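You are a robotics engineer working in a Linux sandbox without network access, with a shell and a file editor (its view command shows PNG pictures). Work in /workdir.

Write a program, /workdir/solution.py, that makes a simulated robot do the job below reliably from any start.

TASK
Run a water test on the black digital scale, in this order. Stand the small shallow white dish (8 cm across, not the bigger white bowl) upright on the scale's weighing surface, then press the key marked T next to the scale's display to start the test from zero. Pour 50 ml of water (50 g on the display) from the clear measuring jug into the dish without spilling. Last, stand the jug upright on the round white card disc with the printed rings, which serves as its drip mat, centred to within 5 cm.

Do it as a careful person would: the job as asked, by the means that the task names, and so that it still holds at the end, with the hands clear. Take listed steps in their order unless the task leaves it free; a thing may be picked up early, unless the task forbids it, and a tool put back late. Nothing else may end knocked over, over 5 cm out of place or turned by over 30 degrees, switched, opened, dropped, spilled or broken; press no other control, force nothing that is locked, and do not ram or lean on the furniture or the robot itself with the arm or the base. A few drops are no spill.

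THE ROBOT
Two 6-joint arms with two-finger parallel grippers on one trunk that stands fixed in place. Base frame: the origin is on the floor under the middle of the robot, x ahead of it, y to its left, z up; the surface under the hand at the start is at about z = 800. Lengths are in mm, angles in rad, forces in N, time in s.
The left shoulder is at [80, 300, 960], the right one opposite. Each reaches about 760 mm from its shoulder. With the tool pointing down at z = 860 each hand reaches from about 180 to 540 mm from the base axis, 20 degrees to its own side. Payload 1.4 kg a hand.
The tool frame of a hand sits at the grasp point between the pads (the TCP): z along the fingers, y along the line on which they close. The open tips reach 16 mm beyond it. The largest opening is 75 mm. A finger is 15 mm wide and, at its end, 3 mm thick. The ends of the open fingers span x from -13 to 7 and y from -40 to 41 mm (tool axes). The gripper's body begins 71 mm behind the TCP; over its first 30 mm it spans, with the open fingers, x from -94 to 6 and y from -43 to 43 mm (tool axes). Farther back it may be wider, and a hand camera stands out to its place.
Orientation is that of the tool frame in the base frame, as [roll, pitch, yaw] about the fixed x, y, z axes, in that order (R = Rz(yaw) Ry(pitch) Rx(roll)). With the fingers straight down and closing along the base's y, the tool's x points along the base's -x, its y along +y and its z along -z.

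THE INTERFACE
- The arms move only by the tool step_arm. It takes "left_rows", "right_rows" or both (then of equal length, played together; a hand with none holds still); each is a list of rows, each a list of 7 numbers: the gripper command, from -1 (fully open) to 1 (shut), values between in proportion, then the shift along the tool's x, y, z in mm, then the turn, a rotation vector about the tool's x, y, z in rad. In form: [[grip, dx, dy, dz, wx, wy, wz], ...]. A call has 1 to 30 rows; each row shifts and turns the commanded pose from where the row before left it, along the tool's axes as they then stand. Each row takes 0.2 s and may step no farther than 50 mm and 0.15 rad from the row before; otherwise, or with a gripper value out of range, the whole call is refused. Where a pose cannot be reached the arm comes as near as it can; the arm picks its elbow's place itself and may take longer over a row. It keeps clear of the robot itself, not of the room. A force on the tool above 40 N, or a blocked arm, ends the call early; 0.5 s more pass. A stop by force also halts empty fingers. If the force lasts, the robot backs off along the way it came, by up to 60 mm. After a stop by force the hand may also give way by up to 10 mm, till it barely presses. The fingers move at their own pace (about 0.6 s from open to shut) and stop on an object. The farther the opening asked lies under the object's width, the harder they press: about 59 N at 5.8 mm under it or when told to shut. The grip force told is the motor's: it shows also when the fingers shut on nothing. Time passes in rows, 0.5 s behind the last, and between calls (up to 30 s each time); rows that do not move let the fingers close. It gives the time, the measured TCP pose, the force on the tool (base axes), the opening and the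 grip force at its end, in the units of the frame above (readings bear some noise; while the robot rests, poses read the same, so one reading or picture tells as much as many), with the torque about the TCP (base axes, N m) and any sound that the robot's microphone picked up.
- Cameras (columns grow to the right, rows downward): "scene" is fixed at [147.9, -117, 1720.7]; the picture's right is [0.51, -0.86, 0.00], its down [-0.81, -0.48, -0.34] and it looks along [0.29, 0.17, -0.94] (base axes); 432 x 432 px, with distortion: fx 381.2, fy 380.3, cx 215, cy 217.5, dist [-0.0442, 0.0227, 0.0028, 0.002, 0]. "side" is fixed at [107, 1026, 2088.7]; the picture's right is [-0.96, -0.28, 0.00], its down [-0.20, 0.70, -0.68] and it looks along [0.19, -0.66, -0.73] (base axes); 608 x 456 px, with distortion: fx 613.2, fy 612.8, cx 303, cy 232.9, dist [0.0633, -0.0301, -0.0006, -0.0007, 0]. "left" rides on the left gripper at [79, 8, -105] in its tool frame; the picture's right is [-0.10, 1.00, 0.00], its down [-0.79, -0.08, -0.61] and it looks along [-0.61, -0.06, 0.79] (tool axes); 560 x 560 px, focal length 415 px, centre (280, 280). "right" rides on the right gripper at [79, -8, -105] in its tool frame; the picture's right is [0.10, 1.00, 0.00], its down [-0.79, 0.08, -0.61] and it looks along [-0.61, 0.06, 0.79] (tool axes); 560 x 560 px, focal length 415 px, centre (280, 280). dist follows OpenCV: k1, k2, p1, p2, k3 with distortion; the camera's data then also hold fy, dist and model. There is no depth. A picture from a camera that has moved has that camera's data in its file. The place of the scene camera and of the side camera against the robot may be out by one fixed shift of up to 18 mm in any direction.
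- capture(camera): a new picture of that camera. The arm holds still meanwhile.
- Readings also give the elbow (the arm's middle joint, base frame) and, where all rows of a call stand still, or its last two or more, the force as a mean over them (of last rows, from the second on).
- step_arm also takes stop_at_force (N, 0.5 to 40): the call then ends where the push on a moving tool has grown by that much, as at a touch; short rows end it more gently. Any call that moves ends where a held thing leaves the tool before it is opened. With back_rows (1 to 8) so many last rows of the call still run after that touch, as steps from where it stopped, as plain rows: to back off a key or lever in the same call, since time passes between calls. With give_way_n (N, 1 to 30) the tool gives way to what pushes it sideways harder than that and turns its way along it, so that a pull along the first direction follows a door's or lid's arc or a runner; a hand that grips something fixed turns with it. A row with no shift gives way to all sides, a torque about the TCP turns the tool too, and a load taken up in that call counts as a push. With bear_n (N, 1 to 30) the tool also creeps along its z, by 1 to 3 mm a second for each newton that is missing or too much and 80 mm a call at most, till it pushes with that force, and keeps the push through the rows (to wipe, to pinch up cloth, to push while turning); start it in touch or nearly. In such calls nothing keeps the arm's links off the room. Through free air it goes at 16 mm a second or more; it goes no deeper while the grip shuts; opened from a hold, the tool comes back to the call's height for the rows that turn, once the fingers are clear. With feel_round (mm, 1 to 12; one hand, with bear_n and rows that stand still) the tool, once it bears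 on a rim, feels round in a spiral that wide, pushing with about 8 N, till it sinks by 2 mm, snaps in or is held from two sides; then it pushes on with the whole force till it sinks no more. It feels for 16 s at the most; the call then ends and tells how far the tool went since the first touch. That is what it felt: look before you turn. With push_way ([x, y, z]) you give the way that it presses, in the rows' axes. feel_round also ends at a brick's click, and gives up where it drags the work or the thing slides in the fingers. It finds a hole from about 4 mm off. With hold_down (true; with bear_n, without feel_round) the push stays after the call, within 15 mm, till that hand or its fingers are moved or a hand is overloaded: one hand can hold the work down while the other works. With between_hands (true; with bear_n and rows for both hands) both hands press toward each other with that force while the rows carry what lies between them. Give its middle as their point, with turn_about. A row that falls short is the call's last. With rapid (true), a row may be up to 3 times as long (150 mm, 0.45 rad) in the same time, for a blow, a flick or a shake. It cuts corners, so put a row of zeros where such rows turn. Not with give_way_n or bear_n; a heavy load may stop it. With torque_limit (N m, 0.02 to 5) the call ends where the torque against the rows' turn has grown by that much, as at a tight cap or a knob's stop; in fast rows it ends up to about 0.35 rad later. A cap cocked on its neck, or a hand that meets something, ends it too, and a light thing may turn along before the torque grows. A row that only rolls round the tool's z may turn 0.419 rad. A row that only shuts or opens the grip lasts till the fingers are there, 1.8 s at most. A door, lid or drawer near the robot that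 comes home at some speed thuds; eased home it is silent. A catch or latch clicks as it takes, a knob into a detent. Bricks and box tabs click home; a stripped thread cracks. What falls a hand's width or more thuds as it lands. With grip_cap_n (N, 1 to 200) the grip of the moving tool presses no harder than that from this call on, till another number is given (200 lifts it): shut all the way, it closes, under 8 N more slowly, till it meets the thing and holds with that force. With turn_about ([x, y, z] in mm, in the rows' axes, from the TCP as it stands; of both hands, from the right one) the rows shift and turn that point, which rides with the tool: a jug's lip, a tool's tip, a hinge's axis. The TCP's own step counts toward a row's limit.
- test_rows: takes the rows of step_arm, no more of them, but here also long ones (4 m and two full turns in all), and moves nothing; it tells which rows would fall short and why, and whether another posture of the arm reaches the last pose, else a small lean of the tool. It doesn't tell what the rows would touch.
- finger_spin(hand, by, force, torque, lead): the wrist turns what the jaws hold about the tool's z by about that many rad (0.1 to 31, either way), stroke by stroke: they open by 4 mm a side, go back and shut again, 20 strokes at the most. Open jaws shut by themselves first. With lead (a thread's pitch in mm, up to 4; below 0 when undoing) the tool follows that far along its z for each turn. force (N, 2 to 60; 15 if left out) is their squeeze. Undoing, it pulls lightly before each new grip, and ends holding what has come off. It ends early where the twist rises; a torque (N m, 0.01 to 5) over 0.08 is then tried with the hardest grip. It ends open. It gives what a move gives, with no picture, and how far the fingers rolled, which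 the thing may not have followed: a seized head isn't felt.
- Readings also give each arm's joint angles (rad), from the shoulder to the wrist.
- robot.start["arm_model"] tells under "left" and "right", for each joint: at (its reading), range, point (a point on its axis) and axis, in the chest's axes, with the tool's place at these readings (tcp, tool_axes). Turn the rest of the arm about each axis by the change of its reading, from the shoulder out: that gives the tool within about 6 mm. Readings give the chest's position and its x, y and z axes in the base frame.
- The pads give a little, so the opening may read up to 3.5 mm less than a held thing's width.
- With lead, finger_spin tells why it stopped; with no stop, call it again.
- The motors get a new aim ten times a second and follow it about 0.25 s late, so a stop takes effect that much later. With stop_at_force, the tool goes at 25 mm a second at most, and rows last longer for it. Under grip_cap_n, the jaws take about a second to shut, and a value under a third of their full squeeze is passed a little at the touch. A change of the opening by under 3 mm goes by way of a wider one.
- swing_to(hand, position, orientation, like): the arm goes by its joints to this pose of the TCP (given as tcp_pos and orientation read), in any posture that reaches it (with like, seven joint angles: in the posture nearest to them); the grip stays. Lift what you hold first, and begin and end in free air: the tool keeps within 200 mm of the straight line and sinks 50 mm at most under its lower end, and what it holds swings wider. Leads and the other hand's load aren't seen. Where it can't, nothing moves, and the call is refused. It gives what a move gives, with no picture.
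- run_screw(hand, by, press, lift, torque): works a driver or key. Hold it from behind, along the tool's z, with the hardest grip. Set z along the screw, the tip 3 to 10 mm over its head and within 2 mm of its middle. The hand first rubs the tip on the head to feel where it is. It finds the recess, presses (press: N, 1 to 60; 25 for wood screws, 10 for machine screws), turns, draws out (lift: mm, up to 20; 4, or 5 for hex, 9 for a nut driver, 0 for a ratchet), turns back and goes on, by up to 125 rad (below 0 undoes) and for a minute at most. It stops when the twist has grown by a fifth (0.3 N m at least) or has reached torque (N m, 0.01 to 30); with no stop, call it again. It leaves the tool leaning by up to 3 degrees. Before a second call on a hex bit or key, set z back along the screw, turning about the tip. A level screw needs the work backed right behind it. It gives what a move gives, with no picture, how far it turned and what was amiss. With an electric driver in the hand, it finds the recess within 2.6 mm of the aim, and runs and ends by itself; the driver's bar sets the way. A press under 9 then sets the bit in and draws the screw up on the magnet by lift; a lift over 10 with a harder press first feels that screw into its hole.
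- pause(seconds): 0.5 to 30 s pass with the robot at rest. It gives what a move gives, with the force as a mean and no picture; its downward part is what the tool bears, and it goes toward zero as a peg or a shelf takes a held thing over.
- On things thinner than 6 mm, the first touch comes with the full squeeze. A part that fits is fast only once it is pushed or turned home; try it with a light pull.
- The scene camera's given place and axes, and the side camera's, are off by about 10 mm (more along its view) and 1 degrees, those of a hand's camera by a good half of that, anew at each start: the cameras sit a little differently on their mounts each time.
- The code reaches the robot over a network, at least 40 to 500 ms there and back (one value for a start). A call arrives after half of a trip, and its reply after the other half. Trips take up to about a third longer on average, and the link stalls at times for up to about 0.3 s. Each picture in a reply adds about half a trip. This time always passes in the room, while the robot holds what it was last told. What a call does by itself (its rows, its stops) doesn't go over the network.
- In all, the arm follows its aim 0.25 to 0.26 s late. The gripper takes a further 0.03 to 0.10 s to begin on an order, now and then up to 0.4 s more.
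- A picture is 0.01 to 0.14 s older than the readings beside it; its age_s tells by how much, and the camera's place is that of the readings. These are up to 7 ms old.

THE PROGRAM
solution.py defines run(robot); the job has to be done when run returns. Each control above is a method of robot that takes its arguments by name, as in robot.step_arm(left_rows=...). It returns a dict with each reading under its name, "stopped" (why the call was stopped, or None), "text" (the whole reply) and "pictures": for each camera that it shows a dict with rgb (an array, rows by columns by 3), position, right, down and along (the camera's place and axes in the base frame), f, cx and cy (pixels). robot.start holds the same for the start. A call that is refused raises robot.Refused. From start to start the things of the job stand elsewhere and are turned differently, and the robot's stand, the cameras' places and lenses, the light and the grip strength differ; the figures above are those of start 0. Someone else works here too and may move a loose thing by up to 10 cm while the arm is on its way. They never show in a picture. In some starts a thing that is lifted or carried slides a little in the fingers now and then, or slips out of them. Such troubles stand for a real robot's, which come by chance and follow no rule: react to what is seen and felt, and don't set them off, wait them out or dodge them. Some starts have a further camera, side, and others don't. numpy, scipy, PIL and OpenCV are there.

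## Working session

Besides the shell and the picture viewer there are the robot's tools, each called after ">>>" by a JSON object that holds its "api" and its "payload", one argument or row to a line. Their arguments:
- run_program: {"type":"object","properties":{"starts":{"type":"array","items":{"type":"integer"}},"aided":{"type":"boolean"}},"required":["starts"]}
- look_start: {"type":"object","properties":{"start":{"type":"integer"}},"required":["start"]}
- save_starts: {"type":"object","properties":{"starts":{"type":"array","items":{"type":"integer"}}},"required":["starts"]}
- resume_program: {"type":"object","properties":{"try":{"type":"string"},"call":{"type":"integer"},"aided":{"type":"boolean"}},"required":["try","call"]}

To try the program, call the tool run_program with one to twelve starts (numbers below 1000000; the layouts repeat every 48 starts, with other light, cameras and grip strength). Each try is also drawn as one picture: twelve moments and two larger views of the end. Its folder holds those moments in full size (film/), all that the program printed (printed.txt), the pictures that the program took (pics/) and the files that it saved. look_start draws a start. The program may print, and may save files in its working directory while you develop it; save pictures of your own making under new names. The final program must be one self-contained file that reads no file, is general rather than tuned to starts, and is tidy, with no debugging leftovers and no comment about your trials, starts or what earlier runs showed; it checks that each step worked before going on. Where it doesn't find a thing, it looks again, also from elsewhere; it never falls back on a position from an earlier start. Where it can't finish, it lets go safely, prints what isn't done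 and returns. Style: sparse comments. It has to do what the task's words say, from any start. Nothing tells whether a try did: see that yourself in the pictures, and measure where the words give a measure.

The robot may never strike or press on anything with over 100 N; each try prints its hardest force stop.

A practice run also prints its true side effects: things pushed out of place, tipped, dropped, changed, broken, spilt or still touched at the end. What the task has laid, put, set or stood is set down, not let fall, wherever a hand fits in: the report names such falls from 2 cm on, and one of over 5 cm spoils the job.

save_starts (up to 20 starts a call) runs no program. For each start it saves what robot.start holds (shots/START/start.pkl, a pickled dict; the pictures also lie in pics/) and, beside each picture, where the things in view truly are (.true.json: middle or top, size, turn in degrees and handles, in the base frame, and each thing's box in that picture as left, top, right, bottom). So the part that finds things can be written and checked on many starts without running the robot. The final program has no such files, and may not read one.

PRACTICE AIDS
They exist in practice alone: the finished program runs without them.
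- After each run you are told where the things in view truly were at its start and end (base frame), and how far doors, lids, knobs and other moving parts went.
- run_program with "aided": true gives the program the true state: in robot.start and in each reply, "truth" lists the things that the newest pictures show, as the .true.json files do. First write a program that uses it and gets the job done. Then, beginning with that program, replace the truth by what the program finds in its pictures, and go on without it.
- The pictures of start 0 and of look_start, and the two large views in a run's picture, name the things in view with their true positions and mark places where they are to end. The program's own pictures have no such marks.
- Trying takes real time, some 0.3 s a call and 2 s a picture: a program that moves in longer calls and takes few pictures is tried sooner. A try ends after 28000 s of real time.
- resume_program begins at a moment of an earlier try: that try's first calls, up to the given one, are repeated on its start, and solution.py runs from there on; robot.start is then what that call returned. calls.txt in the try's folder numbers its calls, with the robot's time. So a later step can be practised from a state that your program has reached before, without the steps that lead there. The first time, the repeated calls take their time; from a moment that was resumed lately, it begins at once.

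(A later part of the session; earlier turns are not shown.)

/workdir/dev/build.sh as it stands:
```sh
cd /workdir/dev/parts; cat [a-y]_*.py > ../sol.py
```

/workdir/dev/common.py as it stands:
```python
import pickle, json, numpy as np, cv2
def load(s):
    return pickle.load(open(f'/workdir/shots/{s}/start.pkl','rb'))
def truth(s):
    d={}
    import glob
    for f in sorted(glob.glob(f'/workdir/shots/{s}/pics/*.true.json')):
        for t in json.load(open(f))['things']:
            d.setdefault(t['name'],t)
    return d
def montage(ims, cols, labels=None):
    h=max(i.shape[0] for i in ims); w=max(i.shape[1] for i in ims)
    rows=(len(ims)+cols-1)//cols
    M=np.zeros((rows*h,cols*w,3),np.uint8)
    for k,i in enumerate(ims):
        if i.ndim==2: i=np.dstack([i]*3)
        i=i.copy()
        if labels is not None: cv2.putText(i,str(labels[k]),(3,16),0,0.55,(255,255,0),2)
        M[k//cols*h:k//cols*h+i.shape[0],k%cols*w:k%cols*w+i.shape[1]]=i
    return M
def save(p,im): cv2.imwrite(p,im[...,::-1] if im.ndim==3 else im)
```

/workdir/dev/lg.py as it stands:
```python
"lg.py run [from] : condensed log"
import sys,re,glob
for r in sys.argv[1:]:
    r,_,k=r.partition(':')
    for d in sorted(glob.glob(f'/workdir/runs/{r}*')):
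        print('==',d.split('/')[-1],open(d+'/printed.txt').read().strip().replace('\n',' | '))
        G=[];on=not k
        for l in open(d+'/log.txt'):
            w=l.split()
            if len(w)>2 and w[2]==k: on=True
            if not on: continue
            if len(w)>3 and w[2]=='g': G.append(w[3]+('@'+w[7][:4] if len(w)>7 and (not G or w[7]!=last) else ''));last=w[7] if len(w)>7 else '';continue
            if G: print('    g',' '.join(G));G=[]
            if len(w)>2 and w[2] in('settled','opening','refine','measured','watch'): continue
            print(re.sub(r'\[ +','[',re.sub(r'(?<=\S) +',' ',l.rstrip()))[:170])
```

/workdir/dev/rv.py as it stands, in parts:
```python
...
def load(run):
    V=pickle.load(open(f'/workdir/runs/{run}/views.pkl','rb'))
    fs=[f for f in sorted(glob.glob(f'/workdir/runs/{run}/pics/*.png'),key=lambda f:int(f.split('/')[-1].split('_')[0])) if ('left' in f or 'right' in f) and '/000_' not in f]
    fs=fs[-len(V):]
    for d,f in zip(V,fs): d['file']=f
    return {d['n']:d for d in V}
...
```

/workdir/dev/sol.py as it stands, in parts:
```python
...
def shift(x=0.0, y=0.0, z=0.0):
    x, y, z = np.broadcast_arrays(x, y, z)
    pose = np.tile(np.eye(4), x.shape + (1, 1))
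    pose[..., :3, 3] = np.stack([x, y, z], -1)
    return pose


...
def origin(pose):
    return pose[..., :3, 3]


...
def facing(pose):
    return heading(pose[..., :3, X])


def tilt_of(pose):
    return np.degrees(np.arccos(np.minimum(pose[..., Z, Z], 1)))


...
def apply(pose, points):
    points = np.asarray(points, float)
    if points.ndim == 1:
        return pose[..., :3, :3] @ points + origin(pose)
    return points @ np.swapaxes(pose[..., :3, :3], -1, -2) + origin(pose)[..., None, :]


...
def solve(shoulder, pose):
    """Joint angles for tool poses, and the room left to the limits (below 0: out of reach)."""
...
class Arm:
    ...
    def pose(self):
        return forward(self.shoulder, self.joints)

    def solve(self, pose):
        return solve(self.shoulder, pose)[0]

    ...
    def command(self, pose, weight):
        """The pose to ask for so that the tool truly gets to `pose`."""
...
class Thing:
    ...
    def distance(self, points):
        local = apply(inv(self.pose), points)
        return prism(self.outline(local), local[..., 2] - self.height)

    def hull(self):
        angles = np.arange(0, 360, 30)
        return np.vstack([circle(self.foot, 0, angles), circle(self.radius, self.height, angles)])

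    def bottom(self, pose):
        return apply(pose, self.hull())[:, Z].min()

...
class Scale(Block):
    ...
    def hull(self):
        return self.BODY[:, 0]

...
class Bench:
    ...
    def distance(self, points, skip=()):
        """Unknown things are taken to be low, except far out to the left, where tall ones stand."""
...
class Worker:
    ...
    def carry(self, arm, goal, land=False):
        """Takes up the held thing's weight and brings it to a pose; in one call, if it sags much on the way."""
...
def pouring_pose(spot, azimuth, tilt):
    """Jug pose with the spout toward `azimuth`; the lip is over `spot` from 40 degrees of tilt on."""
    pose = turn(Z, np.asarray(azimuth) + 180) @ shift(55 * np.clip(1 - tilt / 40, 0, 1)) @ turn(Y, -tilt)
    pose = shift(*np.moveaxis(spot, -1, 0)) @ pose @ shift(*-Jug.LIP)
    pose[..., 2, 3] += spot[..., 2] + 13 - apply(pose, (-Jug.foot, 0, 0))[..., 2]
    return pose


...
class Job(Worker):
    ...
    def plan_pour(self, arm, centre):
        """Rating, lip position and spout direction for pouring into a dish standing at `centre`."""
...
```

```bash
cd /workdir/dev; sed -n '/EMULATED drop jug$/,/stand_jug/p' ../runs/045_start6/log.txt | sed 's/\[ */[/g; s/  */ /g' | grep -v "refine" | cut -c1-150 | awk '$3!="g" || (n++<22)'; echo; sed -n '/#7[0-9] /,/#8[5] /p' ../runs/045_start16/log.txt | sed 's/\[ */[/g; s/  */ /g' | cut -c1-150 | tail -18; echo; sed -n '/#6[0-9] /p' ../runs/045_start44/log.txt | sed 's/\[ */[/g; s/  */ /g' | cut -c1-150
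```

```text
 252.3 #153 FAIL EMULATED drop jug
 257.2 #155 released err [-48.5 11.7 1.6] tilt 19/15 yaw -8
 257.2 #155 pour
 257.2 #155 take_jug right
 265.5 #157 locate right jug 
 273.7 #163 search jug 0.47 err [-1.6 0.9 -0.6] tilt 16/15 yaw -0
 281.2 #169 search jug 0.48 err [-0.9 0.1 -1.9] tilt 15/15 yaw -0
 281.2 #169 grasp right jug left
 300.1 #183 settled off [0.1 0.3 1.2] [0.1 0. 0.2] gap 36.0 lag 6
 302.3 #184 opening 0 off [2.3 0.4 3.6] [0.8 -1. -0.2] gap 9.6 lag 8 held err [0.6 0.3 2.2] tilt 16/14 yaw -1 [786.0, 974.0]
 308.9 #185 grasped off [2.3 0.4 3.6] [0.8 -1. -0.2] gap 9.6 lag 8 held err [0.6 0.3 2.2] tilt 16/14 yaw -1 [786.0, 974.0]
 308.9 #185 watch left 
 314.3 #188 search scale 0.90 err [-3.4 0.8 0. ]
 314.3 #188 search dish 0.78 err [-3.1 0. 0. ] tilt 0/0
 320.5 #189 carried off [-0.1 -2.3 2.2] [0.1 -0.4 -0.4] gap 9.6 lag 37 held err [1.5 7.8 8.8] tilt 33/37 yaw 0 [813.0, 1049.0]
 320.5 #190 search dish 0.75 err [-2.8 0. 0. ] tilt 0/0
 320.5 #190 fit jug 0.25 err [-3.2 11.6 8.2] tilt 34/37 yaw 1
 320.5 #190 measured off [-0.1 -2.3 2.2] [0.1 -0.4 -0.4] gap 9.6 lag 37 held err [1.5 7.8 8.8] tilt 33/37 yaw -1 [813.0, 1049.0]
 323.0 #192 settled off [0.6 0.7 1. ] [0.4 -0.3 -0.4] gap 9.6 lag 34 held err [1. 10.5 6.9] tilt 38/43 yaw 0 [803.0, 1042.0]
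 323.0 #193 fit jug 0.40 err [-2.5 2.8 -0.8] tilt 43/43 yaw 0
 323.0 #193 measured off [0.6 0.7 1. ] [0.4 -0.3 -0.4] gap 9.6 lag 34 held err [-2.5 2.8 -0.8] tilt 43/43 yaw 0 [803.0, 1042.0]
 323.0 #194 g 2 aim 44.05 at 43.50 err [-2.5 2.8 -0.8] tilt 43/42 yaw 0
 323.0 #194 dose 
 325.5 #197 g 2 aim 41.00 at 41.17 err [-2.9 2.3 0.3] tilt 41/40 yaw -0
 326.4 #199 g 2 aim 42.00 at 41.68 err [-3.4 3.3 0. ] tilt 42/41 yaw -0
 327.4 #201 g 2 aim 43.00 at 42.66 err [-3.1 2.6 -0.4] tilt 43/42 yaw -0
 328.3 #203 g 2 aim 44.00 at 44.10 err [-3.2 3.2 -0.2] tilt 44/43 yaw -0
 329.2 #205 g 2 aim 45.00 at 44.43 err [-2.5 3.1 -0.1] tilt 44/43 yaw -0
 330.1 #207 g 2 aim 46.00 at 45.75 err [-2.8 2.6 -0.4] tilt 46/45 yaw 0
 331.1 #209 g 2 aim 47.00 at 47.09 err [-2.7 3.5 -0.1] tilt 47/46 yaw -0
 332.0 #211 g 2 aim 48.00 at 47.72 err [-3.1 3.1 -0.6] tilt 48/47 yaw -0
 333.0 #213 g 2 aim 49.00 at 48.71 err [-2.7 3.1 -0.5] tilt 49/48 yaw -1
 333.9 #215 g 2 aim 50.00 at 49.56 err [-2.8 3.9 -0.3] tilt 50/48 yaw -0
 334.9 #217 g 2 aim 51.00 at 51.10 err [-2.2 3.4 -0.9] tilt 51/50 yaw -0
 335.9 #219 g 2 aim 52.00 at 52.09 err [-2.5 3.8 -0.3] tilt 52/51 yaw -1
 336.8 #221 g 2 aim 53.00 at 52.49 err [-2.7 3.4 -0.7] tilt 52/51 yaw -1
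 337.7 #223 g 2 aim 54.00 at 53.86 err [-3.1 3.7 -1.2] tilt 54/53 yaw -0
 338.7 #225 g 3 aim 55.00 at 54.91 err [-2.3 3.9 -0.4] tilt 55/54 yaw -1
 339.6 #227 g 8 aim 56.00 at 55.88 err [-2.6 4.3 -1.2] tilt 56/55 yaw -0
 339.6 #228 g 9 aim 56.00 at 55.88 err [-2.6 4.3 -1.2] tilt 56/55 yaw -0
 339.6 #229 g 11 aim 56.00 at 55.88 err [-2.6 4.3 -1.2] tilt 56/55 yaw -0
 339.6 #230 g 12 aim 56.00 at 55.88 err [-2.6 4.3 -1.2] tilt 56/55 yaw -0
 339.6 #231 g 12 aim 56.00 at 55.88 err [-2.6 4.3 -1.2] tilt 56/55 yaw -0
 339.6 #232 g 13 aim 56.00 at 55.88 err [-2.6 4.3 -1.2] tilt 56/55 yaw -0
 357.3 #309 stand_jug

 545.8 #345 opening 0 off [0.3 0.2 -0.4] [0.4 0.8 -0.6] gap 9.8 lag 3 held err [1.2 1.5 0.4] tilt 1/0 yaw -1 [800.0, 946.0]
 549.6 #346 grasped off [0.3 0.2 -0.4] [0.4 0.8 -0.6] gap 9.8 lag 3 held err [1.2 1.5 0.4] tilt 1/0 yaw -1 [800.0, 946.0]
 549.6 #346 set_down right 
 556.1 #347 carried off [0.2 -0.2 3.7] [0.9 -0.5 -0.5] gap 9.8 lag 12 held err [1.8 2.5 1. ] tilt 1/2 yaw -2 [800.0, 952.0]
 556.1 #348 MOVED measuring jug [662.0, -73.0, 876.0] -57.0 -> [664.0, -74.0, 874.0] -58.0 0
 562.0 #349 released err [-1.1 3.2 -1.5] tilt 0/0 yaw -0
 562.0 #349 locate right jug 
 571.8 #355 search jug 0.49 err [-1.7 -0. -1.5] tilt 0/0 yaw 0
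 571.8 #355 glimpse 0.42 err [8.3 4.3 0. ] tilt 0/0
 571.8 #355 glimpse 0.52 err [4.3 9.3 0. ] tilt 0/0
 571.8 #355 review
 576.7 #356 watch left
 582.9 #359 search scale 0.93 err [-3.5 -1.2 -0.3]
 582.9 #359 search dish 0.74 err [-3.5 -1.6 0. ] tilt 0/0
 582.9 #360 g 49
 582.9 #361 g 49
 582.9 #362 g 49
 589.2 #363 END lag [(52, -26, 227), (58, 5, 184)] m [(47, -14, 225), (58, 5, 184)] rss 483

 109.9 #61 refine dish 0.80 err [0.7 -0. 0. ] tilt 0/0
 111.3 #62 settled off [-1.2 0.5 0.3] [-0.1 0.2 0. ] gap 30.1 lag 6
 114.5 #63 opening 0 off [-1. 0.2 -0.8] [-0.1 0.1 -0.2] gap 9.9 lag 5 held err [-0.3 -0. -0.9] tilt 0/1 [800.0, 831.0]
 114.5 #63 grasped off [-1. 0.2 -0.8] [-0.1 0.1 -0.2] gap 9.9 lag 5 held err [-0.3 -0. -0.9] tilt 0/1 [800.0, 831.0]
 118.3 #64 STOPPED stopped in row 15 (left hand): the held thing left the tool; the commanded pose is now the measured one
 118.3 #64 FAIL the left arm was stopped: stopped in row 15 (left hand): the held thing left the tool; the commanded pose is now the measured one
 122.3 #66 released err [-1.6 -19.2 0. ] tilt 0/0
 122.3 #66 place_dish
 122.3 #66 locate left dish
 124.8 #69 search dish 0.81 err [-1.3 1.5 0. ] tilt 0/0
 124.8 #69 grasp left dish left
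```

```bash
cd /workdir/dev; python lg.py 045_start6:dose | head -3 | cut -c1-700; python lg.py 045_start44:dose | head -3 | cut -c1-500;  python lg.py 045_start10:dose | head -3 | cut -c1-500; python lg.py 045_start16:dose | head -3 | cut -c1-500; python - <<'EOF'
import rv
V=rv.load('045_start6');print(V[190]['T']['measuring jug'],V[190]['T']['dip dish'],V[308]['T']['dip dish'], V[190]['T']['kitchen scale pan'])
EOF
python rv.py 3 420 none 045_start6:188,190,193,232,270,308
```

```text
== 045_start6 EMULATED drop jug | the display shows 50 g | done
 323.0 #194 dose
    g 2@41.1 2@41.6 2@42.6 2@44.1 2@44.4 2@45.7 2@47.0 2@47.7 2@48.7 2@49.5 2@51.1 2@52.0 2@52.4 2@53.8 3@54.9 8@55.8 9 11 12 12 13 14 15 15 16 17 22@56.3 22 23 25 25 26 27 27 28 28 33@56.5 33 34 34 35 35 36 36 37 37 38 38 38 39 39 40 40 41 41 41 42 42 42 42 43 43 43 43 43 44@56.6 45 45 45 45 45 45 46 46 46 46 47 47 47 47 47 47 48 48 48 48 48 48 49 50@51.3 50 50
== 045_start44 the left arm was stopped: stopped in row 15 (left hand): the held thing left the tool; the commanded pose is now the measured one | the display shows 50 g | done
 271.0 #166 dose
    g 0@41.7 0@42.4 0@43.5 0@44.2 0@45.3 0@46.7 0@47.7 0@48.7 0@49.9 0@51.0 0@51.8 0@52.4 6@53.9 8 11 12 12 13 14 19@53.7 20 21 22 22 23 29@54.9 31 32 34 35 36 38 39 40 41 42 43 43 44 45 46 46 47 50@48.9 50 50
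== 045_start10 EMULATED drop dish | EMULATED drop jug | the display shows 53 g | done
 343.0 #185 dose
    g 0@41.3 0@42.2 0@43.2 0@44.2 0@45.3 0@46.9 0@47.3 0@48.6 0@50.0 0@50.4 0@51.8 0@52.6 2@53.7 5 7 8 13@54.1 15 16 17 21@54.6 23 24 25 34@56.2 39 43 46 53@50.3 53 53
== 045_start16 the dish is not where it was | the left arm was stopped: stopped in row 1 (left hand): the held thing left the tool; the commanded pose is now the measured one | EMULATED drop jug | the display shows 49 g | done
 399.6 #229 dose
    g 0@40.7 0@41.9 0@43.2 0@43.9 0@44.8 0@46.2 0@46.6 0@48.1 0@48.8 0@49.8 0@51.2 0@52.3 4@52.8 6 7 9 9 14@53.5 16 17 18 19 24@54.1 26 28 28 30 31 32 37@54.7 39 41 43 44 49@48.1 49 49
{'name': 'measuring jug', 'centre': [607.0, -75.0, 931.0], 'size': [173.0, 120.0, 145.0], 'yaw': -115.0, 'tilt': 37, 'foot_top_z': [813.0, 1049.0], 'handles': [[582.0, -131.0, 983.0]]} {'name': 'dip dish', 'centre': [659.0, 38.0, 833.0], 'size': [85.0, 83.0, 30.0], 'yaw': 34.0, 'tilt': 0, 'foot_top_z': [818.0, 848.0]} {'name': 'dip dish', 'centre': [659.0, 38.0, 833.0], 'size': [85.0, 83.0, 30.0], 'yaw': 34.0, 'tilt': 0, 'foot_top_z': [818.0, 848.0]} {'name': 'kitchen scale pan', 'top': [658.0, 40.0, 818.0], 'size': [146.0, 140.0], 'yaw': -90.0}
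```

View /workdir/dev/m.png

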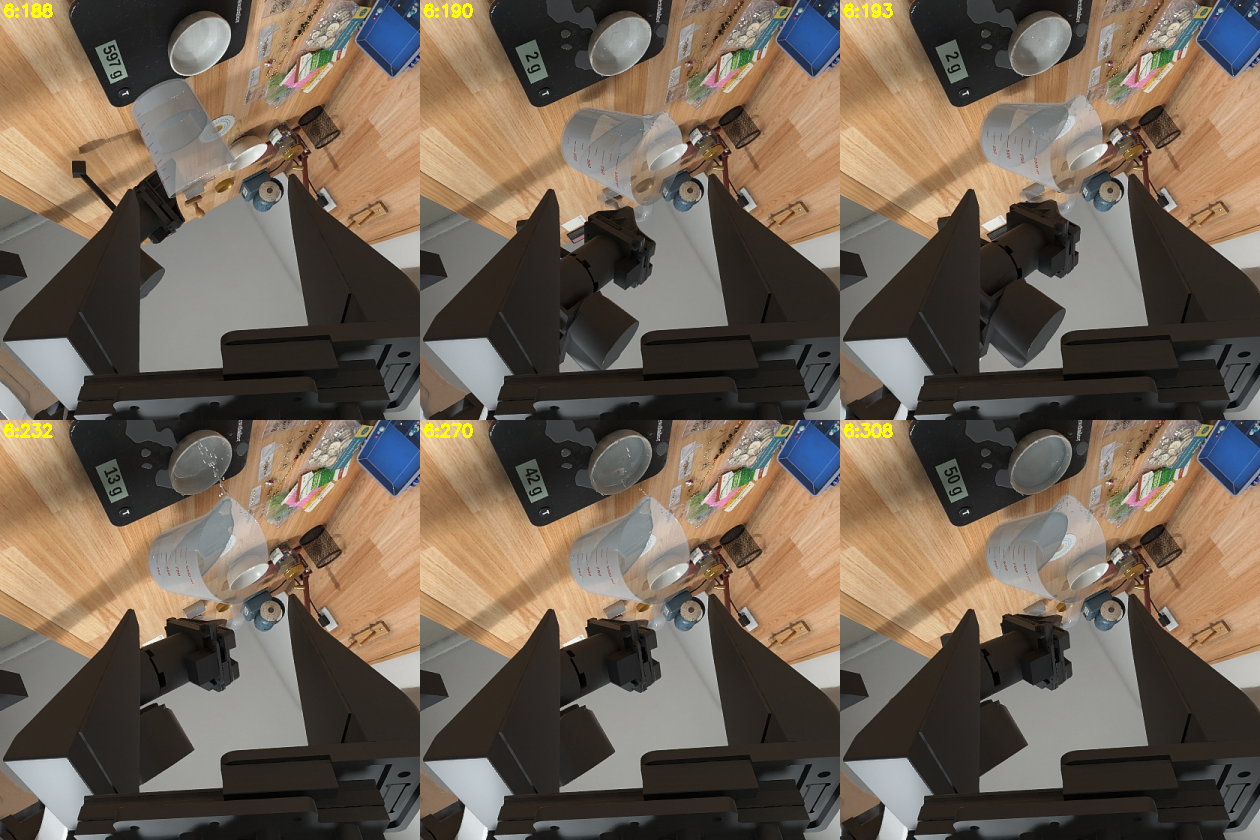

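```bash
cd /workdir/dev; cat > t.py <<'EOF'
import pickle,glob,sol,numpy as np,rv
from sol import *
np.set_printoptions(suppress=True,precision=1,linewidth=170)
r='045_start6';V=rv.load(r);d=V[188]
j=pickle.load(open(f'/workdir/runs/{r}/snap155.pkl','rb'));arm=j.right
for t in j.things: t.pose=d['poses'][t.name]
j.left.aim=d['tool'];arm.grip=d['rgrip'];arm.held=j.jug;arm.aim=j.jug.pose@arm.grip;arm.weight=0
_,spot,az=j.plan_pour(arm,origin(j.dish.pose))
def follow(poses,w):
    for p,x in zip(poses,w):
        P=p@inv(arm.grip);print(origin(P),round(tilt_of(P),1),round(facing(P)),round(j.jug.bottom(P)),round(j.scale.distance(apply(P,j.jug.hull())).min()),x,arm.solve(p),origin(arm.command(p,x))-origin(p))
arm.follow=follow;j.check_grip=lambda a:0;arm.weight_at=apply(inv(arm.grip),j.jug.weight_at)
j.carry(arm,shift(z=10)@pouring_pose(spot,az,33))
EOF
python t.py; sed -n 187,191p ../runs/045_start6/calls.txt; ls ../runs/045_start6/film
```

```text
[600.3 -65.5 810.7] 15.1 -108 798 1 1.5 [ 22.6  31.1 121.8 -39.7  33.7  28.2] [ 1.4  4.  16.6]
[600.3 -65.5 810.7] 15.1 -108 798 1 3.0 [ 22.6  31.1 121.8 -39.7  33.7  28.2] [ 8.9  7.6 34.5]
[600.3 -65.5 810.7] 15.1 -108 798 1 4.5 [ 22.6  31.1 121.8 -39.7  33.7  28.2] [15.5 11.  52.9]
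[600.3 -65.5 810.7] 15.1 -108 798 1 6.0 [ 22.6  31.1 121.8 -39.7  33.7  28.2] [21.3 14.  71.7]
[600.3 -65.5 814.2] 12.6 -108 803 3 6.0 [ 23.6  30.3 121.1 -38.6  35.7  26.1] [22.3 19.1 87.1]
[600.3 -65.5 817.8] 10.1 -108 809 5 6.0 [ 24.6  29.7 120.2 -37.5  37.6  23.9] [21.  18.8 86.5]
[600.3 -65.5 821.3] 7.5 -108 815 7 6.0 [ 25.6  29.2 119.3 -36.6  39.6  21.7] [19.7 18.5 85.7]
[600.3 -65.5 824.9] 5.0 -108 821 10 6.0 [ 26.6  28.8 118.4 -35.8  41.5  19.4] [18.3 18.2 84.9]
[600.3 -65.5 828.4] 2.5 -108 826 12 6.0 [ 27.6  28.5 117.4 -35.2  43.3  17. ] [16.8 17.8 83.9]
[600.3 -65.5 832. ] 0.0 -108 832 14 6.0 [ 28.6  28.4 116.4 -34.7  45.2  14.5] [15.2 17.3 82.9]
[600.6 -77.6 832.8] 0.0 -110 833 15 6.0 [ 27.8  27.5 117.4 -34.6  46.   14.9] [13.8  9.6 74.1]
[600.9 -89.7 833.5] 0.0 -112 834 16 6.0 [ 26.9  26.8 118.4 -34.5  46.7  15.4] [13.9  9.2 73.1]
[ 601.2 -101.8  834.2] 0.0 -113 834 18 6.0 [ 26.1  26.  119.2 -34.3  47.5  15.8] [14.1  8.8 72.1]
[ 601.5 -113.9  835. ] 0.0 -115 835 25 6.0 [ 25.2  25.3 120.  -34.1  48.2  16.2] [14.2  8.3 71.2]
[ 601.1 -111.8  837.8] 2.7 -115 835 24 6.0 [ 26.2  25.4 117.6 -30.9  49.8  14.3] [15.4 15.3 76.1]
[ 600.6 -109.8  840.6] 5.5 -115 836 24 6.0 [ 27.2  25.6 114.9 -27.9  51.4  12.4] [14.8 15.3 68.5]
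[ 600.2 -107.8  843.4] 8.2 -115 836 23 6.0 [ 28.3  26.1 112.2 -24.9  53.   10.6] [13.8 15.  64.9]
[ 599.8 -105.7  846.2] 11.0 -115 837 23 6.0 [ 29.2  26.7 109.4 -21.9  54.5   8.7] [12.5 14.6 63.5]
[ 599.4 -103.7  849. ] 13.7 -115 837 23 6.0 [ 30.2  27.5 106.4 -19.1  56.1   6.9] [11.2 14.2 62. ]
[ 598.9 -101.7  851.8] 16.5 -115 837 23 6.0 [ 31.1  28.5 103.4 -16.2  57.6   5.1] [ 9.8 13.6 60.6]
[598.5 -99.6 854.5] 19.2 -115 838 23 6.0 [ 32.   29.6 100.2 -13.4  59.    3.2] [ 8.3 13.  59.2]
[598.1 -97.6 857.3] 22.0 -115 838 23 6.0 [ 32.9  30.9  96.9 -10.7  60.5   1.4] [ 6.8 12.3 57.8]
[597.6 -95.5 860.1] 24.7 -115 839 23 6.0 [33.7 32.3 93.5 -8.  61.9 -0.5] [ 5.2 11.5 56.5]
[597.2 -93.5 862.9] 27.5 -115 840 23 6.0 [34.6 33.9 90.  -5.3 63.3 -2.3] [ 3.6 10.7 55.2]
[596.8 -91.5 865.7] 30.2 -115 840 23 6.0 [35.4 35.6 86.3 -2.6 64.7 -4.2] [ 1.9  9.9 54. ]
[596.4 -89.4 868.5] 33.0 -115 841 24 6.0 [36.1 37.4 82.5 -0.  66.  -6.1] [ 0.2  9.  52.9]
187 314.3 s step_arm
188 314.4 s capture
189 320.5 s step_arm
190 320.6 s capture
191 322.2 s step_arm
00_0s.png
01_19s.png
02_45s.png
03_66s.png
04_106s.png
05_130s.png
06_164s.png
07_194s.png
08_235s.png
09_277s.png
10_343s.png
11_401s.png
```

```bash
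cd /workdir; ls dev dev/parts; wc -l dev/parts/*.py; cat dev/drops.json; cat dev/stub.py; ls runs | tail -20
```

```text
dev:
R.npy
__pycache__
anchor.py
blk.py
bm.py
brief.py
build.sh
cal1.py
cal2.py
cal3.py
cal4.py
cal5.py
cal6.py
cal7.py
cal8.py
cal9.py
cals.pkl
common.py
det1.py
drops.json
ed.py
exp.py
exp2.py
fit1.py
geo.py
glyphs.pkl
good_023.py
good_038.py
good_039.py
kin0.py
lagt.py
lay.py
lcd.py
lcd0.py
lg.py
lib.py
links.pkl
m.png
m0.png
m1.png
m2.png
m3.png
mem.py
mock.py
mont.py
o0
o1
ov.py
parts
parts_038
parts_039
plt.py
plumb.py
pm.py
reach.py
reach2.py
rv.py
sfm.py
shape.py
simdose.py
sol.py
stub.py
surv.py
sv.py
sv2.py
t.py
t2.py
t3.py
tips.pkl
tips.py
truecams.pkl
wrap.py
z_run_old.py
zoom.py

dev/parts:
a_geometry.py
b_arm.py
c_view.py
d_things.py
e_bench.py
f_robot.py
g_job.py
  120 dev/parts/a_geometry.py
  240 dev/parts/b_arm.py
  179 dev/parts/c_view.py
  291 dev/parts/d_things.py
   50 dev/parts/e_bench.py
  305 dev/parts/f_robot.py
  351 dev/parts/g_job.py
 1536 total
{"6":{"jug":25},"10":{"dish":20,"jug":8},"16":{"jug":20}}
import sys; sys.path.insert(0,'/workdir/dev')
from wrap import run
040_start22
040_start39
040_start7
041_start18
041_start22
041_start39
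041_start46
042_start18
042_start22
042_start39
042_start46
043_start22
044_start10
044_start11
044_start6
044_start8
045_start10
045_start16
045_start44
045_start6
```

```bash
cd /workdir; sh dev/build.sh; sed -n 1,420p dev/sol.py
```

```text
"""Water test: stand the dish on the scale, tare, pour 50 g from the jug, stand the jug on its mat.

Lengths are in mm and poses are 4 x 4 matrices. The left arm handles the dish and the key. One arm
pours while the other's camera reads the display.
"""
import itertools

import cv2
import numpy as np
from numpy.linalg import inv, norm
from scipy.optimize import least_squares
from scipy.spatial import cKDTree
from scipy.spatial.transform import Rotation

TABLE = 800.0
X, Y, Z = 0, 1, 2


class Failure(Exception):
    """A step that cannot be completed."""


# ---------------------------------------------------------------- geometry

def shift(x=0.0, y=0.0, z=0.0):
    x, y, z = np.broadcast_arrays(x, y, z)
    pose = np.tile(np.eye(4), x.shape + (1, 1))
    pose[..., :3, 3] = np.stack([x, y, z], -1)
    return pose


def turn(axis, degrees):
    angle = np.radians(np.asarray(degrees, float))
    i, j = (axis + 1) % 3, (axis + 2) % 3
    pose = np.tile(np.eye(4), angle.shape + (1, 1))
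    pose[..., i, i] = pose[..., j, j] = np.cos(angle)
    pose[..., j, i], pose[..., i, j] = np.sin(angle), -np.sin(angle)
    return pose


def twist(step):
    """Pose from a shift and a rotation vector in degrees."""
    pose = shift(*step.T[:3])
    pose[..., :3, :3] = Rotation.from_rotvec(step[..., 3:], degrees=True).as_matrix()
    return pose


def rotvec(pose):
    return Rotation.from_matrix(pose[..., :3, :3]).as_rotvec()


def origin(pose):
    return pose[..., :3, 3]


def heading(vector):
    return np.degrees(np.arctan2(vector[..., 1], vector[..., 0]))


def facing(pose):
    return heading(pose[..., :3, X])


def tilt_of(pose):
    return np.degrees(np.arccos(np.minimum(pose[..., Z, Z], 1)))


def wrap(degrees):
    return (degrees + 180) % 360 - 180


def apply(pose, points):
    points = np.asarray(points, float)
    if points.ndim == 1:
        return pose[..., :3, :3] @ points + origin(pose)
    return points @ np.swapaxes(pose[..., :3, :3], -1, -2) + origin(pose)[..., None, :]


def pointing(azimuth, down, roll=0.0):
    """Tool orientation with the fingers toward an azimuth, `down` degrees below the horizon."""
    return turn(Z, azimuth) @ turn(Y, 90 + np.asarray(down)) @ turn(Z, roll)


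def between(a, b, share):
    pose = a @ twist(np.r_[0, 0, 0, np.degrees(rotvec(inv(a) @ b)) * share])
    pose[:3, 3] = origin(a) + (origin(b) - origin(a)) * share
    return pose


def straight(stations, pace, degrees=4.0):
    """Poses along straight lines through the stations, at most `pace` and `degrees` apart."""
    poses = []
    for a, b in zip(stations, stations[1:]):
        count = int(max(norm(origin(b) - origin(a)) / pace, np.degrees(norm(rotvec(inv(a) @ b))) / degrees)) + 1
        poses += [between(a, b, (k + 1) / count) for k in range(count)]
    return np.array(poses)


def bowed(a, b, bow, pace, degrees=4.0):
    """Like straight, but swinging out by `bow` to the left halfway."""
    span = origin(b) - origin(a)
    length = max(norm(span), 1)
    poses = straight([a, b], pace * length / np.hypot(length, 2.3 * bow), degrees)
    swing = bow * np.sin(np.linspace(0, np.pi, len(poses) + 1)[1:])
    return shift(-span[Y] / length * swing, span[X] / length * swing) @ poses


def prism(beside, above):
    """Distance to an upright prism, from the distances to its outline and its top."""
    return np.hypot(np.maximum(beside, 0), np.maximum(above, 0)) + np.minimum(np.maximum(beside, above), 0)


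def grid(*axes):
    return np.array(list(itertools.product(*axes)), float).T


def circle(radius, z, degrees=np.arange(0, 360, 10)):
    angle = np.radians(degrees)
    return np.column_stack([radius * np.cos(angle), radius * np.sin(angle), z + 0 * angle])


# ---------------------------------------------------------------- arms

SIDE = {"left": 1, "right": -1}
JOINT_AXES = [Z, Y, Y, Y, X, Z]
LINKS = [(20, 0, 0), (0, 0, 264), (-60, 0, 245), (0, 0, 74), (0, 0, 0), (44, 0, 166.3)]
JOINT_LOW = np.degrees([-2.58, -1.535, 0.035, -1.535, -1.535, -2.059])
JOINT_HIGH = np.degrees([2.58, 2.059, 3.054, 1.535, 1.535, 2.059])
LINK_WEIGHTS = [(1, (0, 0, 130), 12.8), (2, (-40, 0, 130), 8.8), (3, (0, 0, 50), 3.9),
                (4, (-20, 0, 0), 3.4), (5, (10, 0, 80), 6.9)]  # link, place, N
SOFTNESS = np.degrees(1 / np.array([80, 80, 80, 10, 10, 10]))  # degrees per N m, seen by the motors
FLEX = np.array([0, 0.06, 0.25, 0.1, 0.6, 0.1])  # degrees per N m, not seen by the motors
FRICTION = np.array([0.17, 0.46, 0.53, 0.34, 0.33, 0.32])  # degrees
BACKLASH = np.array([0.15, 0.11, 0.03, 0.0, 0.06, 0.01])
SHOULDER = {hand: np.array([60.0, 300.0 * side, 960.0]) for hand, side in SIDE.items()}
HOME = np.array([0, 26.8, 93.3, 60, 0, 0])
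FULL_GAP = 75.0
TIP = 16.0
ROWS = 30  # in one call
SAFE_SAG = 41.0  # a call that ends with the tool much farther under its command counts as blocked


def chain(shoulder, joints):
    """Frames of the six joints, then of the tool."""
    pose, frames = shift(*shoulder), []
    for k, link in enumerate(LINKS):
        frames.append(pose @ turn(JOINT_AXES[k], joints[..., k]))
        pose = frames[-1] @ shift(*link)
    return frames + [pose]


def forward(shoulder, joints):
    return chain(shoulder, joints)[-1]


def solve(shoulder, pose):
    """Joint angles for tool poses, and the room left to the limits (below 0: out of reach)."""
    wrist = apply(pose, np.negative(LINKS[5])) - shoulder
    yaw = heading(wrist)
    axes = turn(Z, -yaw) @ pose
    pitch = (np.arctan2(axes[..., 0, 2], axes[..., 2, 2]) + 0.6) % (2 * np.pi) - 0.6
    out = norm(wrist[..., :2], axis=-1) - LINKS[0][0] - LINKS[3][2] * np.sin(pitch)
    up = wrist[..., 2] - LINKS[3][2] * np.cos(pitch)
    upper, fore, span = LINKS[1][2], norm(LINKS[2]), np.hypot(out, up)
    bend = np.arccos(np.clip((span ** 2 - upper ** 2 - fore ** 2) / (2 * upper * fore), -1, 1))
    lift = np.arctan2(out, up) - np.arctan2(fore * np.sin(bend), upper + fore * np.cos(bend))
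    elbow = bend - np.arctan2(LINKS[2][0], LINKS[2][2])
    joints = np.degrees(np.stack([
        np.radians(yaw), lift, elbow, pitch - lift - elbow,
        np.arcsin(np.clip(-axes[..., 1, 2], -1, 1)),
        np.arctan2(axes[..., 1, 0], axes[..., 1, 1])], -1))
    room = np.minimum(joints - JOINT_LOW, JOINT_HIGH - joints).min(-1)
    return joints, np.minimum(room, (upper + fore - span) / 2)


def gravity_torque(frames, weights):
    torque = np.zeros(frames[-1].shape[:-2] + (6,))
    for link, place, weight in weights:
        for k in range(min(link + 1, 6)):
            lever = (apply(frames[link], place) - origin(frames[k])) / 1000
            torque[..., k] += weight * np.cross(lever, frames[k][..., :3, JOINT_AXES[k]])[..., Z]
    return torque


def hand_parts(gap):
    """Corners of the two fingers and of the gripper's body, in the tool frame."""
    outline = [(3, 17, 3), (-9, 17, 3), (3, -5, 7), (-29, -5, 7), (3, -20, 12), (-43, -20, 12),
               (3, -50, 30), (-72, -50, 30), (-95, -55, 12)]
    finger = np.array([(x, gap / 2 + y, z) for x, z, thick in outline for y in (0, thick)])
    return finger, finger * [1, -1, 1], grid((-105, -50, 6), (-55, 0, 55), (-55, -90)).T


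def camera_pose(position, right, down, along):
    pose = shift(*position)
    pose[:3, :3] = Rotation.from_matrix(np.column_stack([right, down, along])).as_matrix()
    return pose


def nominal_mount(hand):
    s = SIDE[hand]
    return camera_pose((79, 7.8 * s, -105.2), (-0.0985 * s, 0.9951, 0),
                       (-0.7875, -0.078 * s, -0.6115), (-0.6085, -0.0602 * s, 0.7913))


def true_geometry(hand, errors):
    """Shoulder, joint offsets and camera mount. The offsets leave the TCP in place near HOME."""
    drift = origin(forward(SHOULDER[hand], HOME + errors[:6]) - forward(SHOULDER[hand], HOME))
    return SHOULDER[hand] - drift + errors[12:], errors[:6], nominal_mount(hand) @ twist(errors[6:12])


class Arm:
    """One arm. Poses are true ones: joint offsets, sag and friction are allowed for here."""

    HOME_TORQUE = gravity_torque(chain(np.zeros(3), HOME), LINK_WEIGHTS)

    def __init__(self, robot, hand):
        self.robot, self.hand, self.reply = robot, hand, robot.start
        self.shoulder, self.offset, self.mount = true_geometry(hand, np.zeros(15))
        self.trim, self.sense, self.bend = np.zeros((3, 6))
        self.aim = self.sent = self.reading()
        self.wanted = self.joints
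        self.opening = FULL_GAP
        self.weight, self.weight_at = 0.0, np.zeros(3)
        self.held = self.grip = self.taken_from = self.view = None
        self.lifted, self.planned = False, []

    def reading(self):
        pose = shift(*self.reply[self.hand + "_tcp_pos"])
        pose[:3, :3] = Rotation.from_euler("xyz", self.reply[self.hand + "_orientation"]).as_matrix()
        return pose

    @property
    def gap(self):
        return self.reply[self.hand + "_finger_gap"]

    @property
    def joints(self):
        return solve(SHOULDER[self.hand], self.reading())[0] + self.bend + self.offset

    @property
    def pose(self):
        return forward(self.shoulder, self.joints)

    def solve(self, pose):
        return solve(self.shoulder, pose)[0]

    def room(self, pose):
        return solve(self.shoulder, pose)[1]

    def adopt(self, errors):
        joints = self.solve(self.aim) - self.offset
        self.shoulder, self.offset, self.mount = true_geometry(self.hand, errors)
        self.aim = forward(self.shoulder, joints + self.offset)

    def forearm(self, poses):
        return apply(chain(self.shoulder, self.solve(poses))[2], np.linspace((-60, 0, 0), LINKS[2], 5))

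    def spheres(self, poses, opening=None):
        """Centres and radii that outline the hand, its camera and the forearm."""
        corners = np.vstack(hand_parts(opening or self.opening))
        bulk = np.array([(*origin(self.mount) + [2, 0, -9], 17), (45, 0, -114, 10), (10, 0, -114, 12),
                         (-44, 0, -120, 32), (-44, 0, -166, 40), (-90, 0, -166, 40)])
        centres = np.concatenate([apply(poses, np.vstack([corners, bulk[:, :3]])), self.forearm(poses)], -2)
        return centres, np.r_[np.zeros(len(corners)), bulk[:, 3], np.full(5, 40.0)]

    def skeleton(self, poses):
        points = [(0, 0, -20), (-45, 0, -75), (50, 0, -110), (-44, 0, -166)]
        if self.held:
            points.append(apply(inv(self.grip), (0, 0, 0.7 * self.held.height)))
        return np.concatenate([apply(poses, points), self.forearm(poses)], -2)

    def command(self, pose, weight):
        """The pose to ask for so that the tool truly gets to `pose`."""
        joints = self.solve(pose)
        frames = chain(self.shoulder, joints)
        load = gravity_torque(frames, [(6, self.weight_at, weight)])
        wanted = joints - self.offset + self.trim
        self.sense = np.clip(self.sense + (wanted - self.wanted) / 0.2, -1, 1)
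        self.wanted = wanted
        self.bend = FLEX * (load + gravity_torque(frames, LINK_WEIGHTS) - self.HOME_TORQUE) - BACKLASH * self.sense
        asked = wanted - self.bend - SOFTNESS * load + FRICTION * self.sense
        return forward(SHOULDER[self.hand], np.clip(asked, JOINT_LOW + [1, 1, 16, 0.5, 0.5, 0.5], JOINT_HIGH - 0.5))

    def sag(self, poses, thing, grip):
        """How far a held thing pulls the tool from its command."""
        joints = self.solve(poses)
        load = gravity_torque(chain(self.shoulder, joints), [(6, apply(inv(grip), thing.weight_at), thing.weight)])
        return norm(origin(forward(self.shoulder, joints - SOFTNESS * load)) - origin(poses), axis=-1)

    def follow(self, poses, weights=None, **options):
        """Plays one row a pose; `weights` tells what the hand bears at each."""
        rows = []
        for pose, weight in zip(poses, [self.weight] * len(poses) if weights is None else weights):
            command = self.command(pose, weight)
            stations = np.array([self.sent, *straight([self.sent, command], 48, 8.3)])
            for step in inv(stations[:-1]) @ stations[1:]:
                rows.append([1 - 2 * self.opening / FULL_GAP, *origin(step).tolist(), *rotvec(step).tolist()])
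            self.sent, self.aim, self.weight = command, pose, weight
        for first in range(0, len(rows), ROWS):
            self.reply = self.robot.step_arm(**{self.hand + "_rows": rows[first:first + ROWS]}, **options)
            if self.reply["stopped"]:
                self.recover()
                break
        if self.held:
            self.held.pose = self.aim @ inv(self.grip)
        if self.reply["stopped"]:
            raise Failure(f"the {self.hand} arm was stopped: {self.reply['stopped']}")

    def recover(self):
        """A stop resets the command to where the tool was; a load has since pulled the tool lower."""
        joints = solve(SHOULDER[self.hand], self.reading())[0]
        weights = np.linspace(0, self.weight * (self.gap > 1.5), 9)
        load = gravity_torque(chain(self.shoulder, joints), [(6, self.weight_at, 1)])
        commands = forward(SHOULDER[self.hand], joints - np.outer(weights, SOFTNESS * load))
        choice = np.argmin(np.abs(commands[:, 2, 3] - self.reading()[2, 3] - self.aim[2, 3] + self.pose[2, 3]))
        self.sent, self.weight, self.aim = commands[choice], weights[choice], self.pose
        self.wanted, self.trim, self.sense = self.joints - self.offset, np.zeros(6), np.zeros(6)

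    def hold(self, rows=2, **options):
        self.follow([self.aim] * rows, **options)

    def set_opening(self, opening, rows=4, **options):
        self.opening = opening
        self.hold(rows, **options)

    def line(self, *targets, pace=25.0, **options):
        self.follow(straight([self.aim, *targets], pace), **options)

    def sweep(self, *stations):
        """Tool poses on the way through the stations, with the joints turning evenly."""
        poses = []
        for a, b in zip(stations, stations[1:]):
            start, end = self.solve(a), self.solve(b)
            count = int(np.max(np.abs(end - start) / [4, 4, 4, 6, 6, 7])) + 1
            poses += list(forward(self.shoulder, np.linspace(start, end, count + 1)[1:]))
        return np.array(poses)

    def correct(self):
        self.trim = np.clip(self.trim + 0.7 * (self.solve(self.aim) - self.joints), -3, 3)

    def settle(self, tolerance=1.5, tries=4):
        for _ in range(tries):
            if norm(origin(self.pose) - origin(self.aim)) < tolerance:
                break
            self.correct()
            self.hold(1)

    def look(self, rest=2):
        if rest:
            self.hold(rest)
        self.view = View(self.robot.capture(camera=self.hand)["pictures"][self.hand], self)
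        return self.view

    def raised(self, pose, height):
        """The pose at another height, leaning outward no more than the wrist needs."""
        outward = turn(Z, heading(origin(pose) - self.shoulder))
        options = outward @ turn(Y, -np.arange(0.0, 70.0, 2.0)) @ inv(outward) @ pose
        options[:, :3, 3] = *origin(pose)[:2], height
        return options[np.argmax(np.minimum(self.room(options), 4))]


# ---------------------------------------------------------------- pictures

FINGERTIPS = np.array([[4.0, 40.0, TIP], [4.0, -40.0, TIP]])


def sample(image, pixels):
    """Image values at pixel places of any shape; 0 outside."""
    flat = pixels.reshape(-1, 2).astype(np.float32)
    padded = np.resize(flat, (-(-len(flat) // 512), 512, 2))
    values = cv2.remap(image, padded, None, cv2.INTER_LINEAR)
    return values.reshape(-1, *image.shape[2:])[:len(flat)].reshape(*pixels.shape[:-1], *image.shape[2:])


def sheet(pose, half_x, half_y, step):
    """Points of a flat patch, laid out as a picture with x up and y to the left."""
    xs, ys = (np.arange(half - step / 2, -half, -step) for half in (half_x, half_y))
    return apply(pose, grid(xs, ys, [0]).T).reshape(len(xs), len(ys), 3)


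def finger_mask(mount, gap, project, shape):
    """1 where the hand's own fingers do not hide the picture."""
    mask = np.ones(shape, np.uint8)
    for part in hand_parts(gap):
        pixels = project(apply(inv(mount), part))
        cv2.fillConvexPoly(mask, cv2.convexHull(pixels.astype(np.int32)), 0)
    return cv2.erode(mask, np.ones((25, 25), np.uint8), borderValue=1)


class View:
    """A picture with the place of its camera."""

    def __init__(self, picture, arm=None):
        self.rgb, self.arm = np.asarray(picture["rgb"], np.float32), arm
        self.focal = np.array([picture["f"], picture.get("fy", picture["f"])])
        self.centre = np.array([picture["cx"], picture["cy"]])
        self.distortion = picture.get("dist")
        self.given = camera_pose(*(picture[name] for name in ("position", "right", "down", "along")))
        self.free = np.ones(self.rgb.shape[:2], np.uint8)
        if arm:
            self.joints = arm.joints - arm.offset
            self.free = finger_mask(arm.mount, arm.gap, self.lens, self.free.shape)
        self.slopes = {}

    @property
    def camera(self):
        if not self.arm:
            return self.given
        return forward(self.arm.shoulder, self.joints + self.arm.offset) @ self.arm.mount

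    def lens(self, local):
        flat = local[..., :2] / np.maximum(local[..., 2:], 1.0)
        if self.distortion is not None:
            k1, k2, p1, p2, k3 = self.distortion
            x, y = flat[..., :1], flat[..., 1:]
            r = np.minimum(x * x + y * y, 1.0)
            flat = flat * (1 + r * (k1 + r * (k2 + r * k3))) + np.concatenate(
                [2 * p1 * x * y + p2 * (r + 2 * x * x), 2 * p2 * x * y + p1 * (r + 2 * y * y)], -1)
        return np.clip(flat * self.focal + self.centre, -5000, 5000)
```

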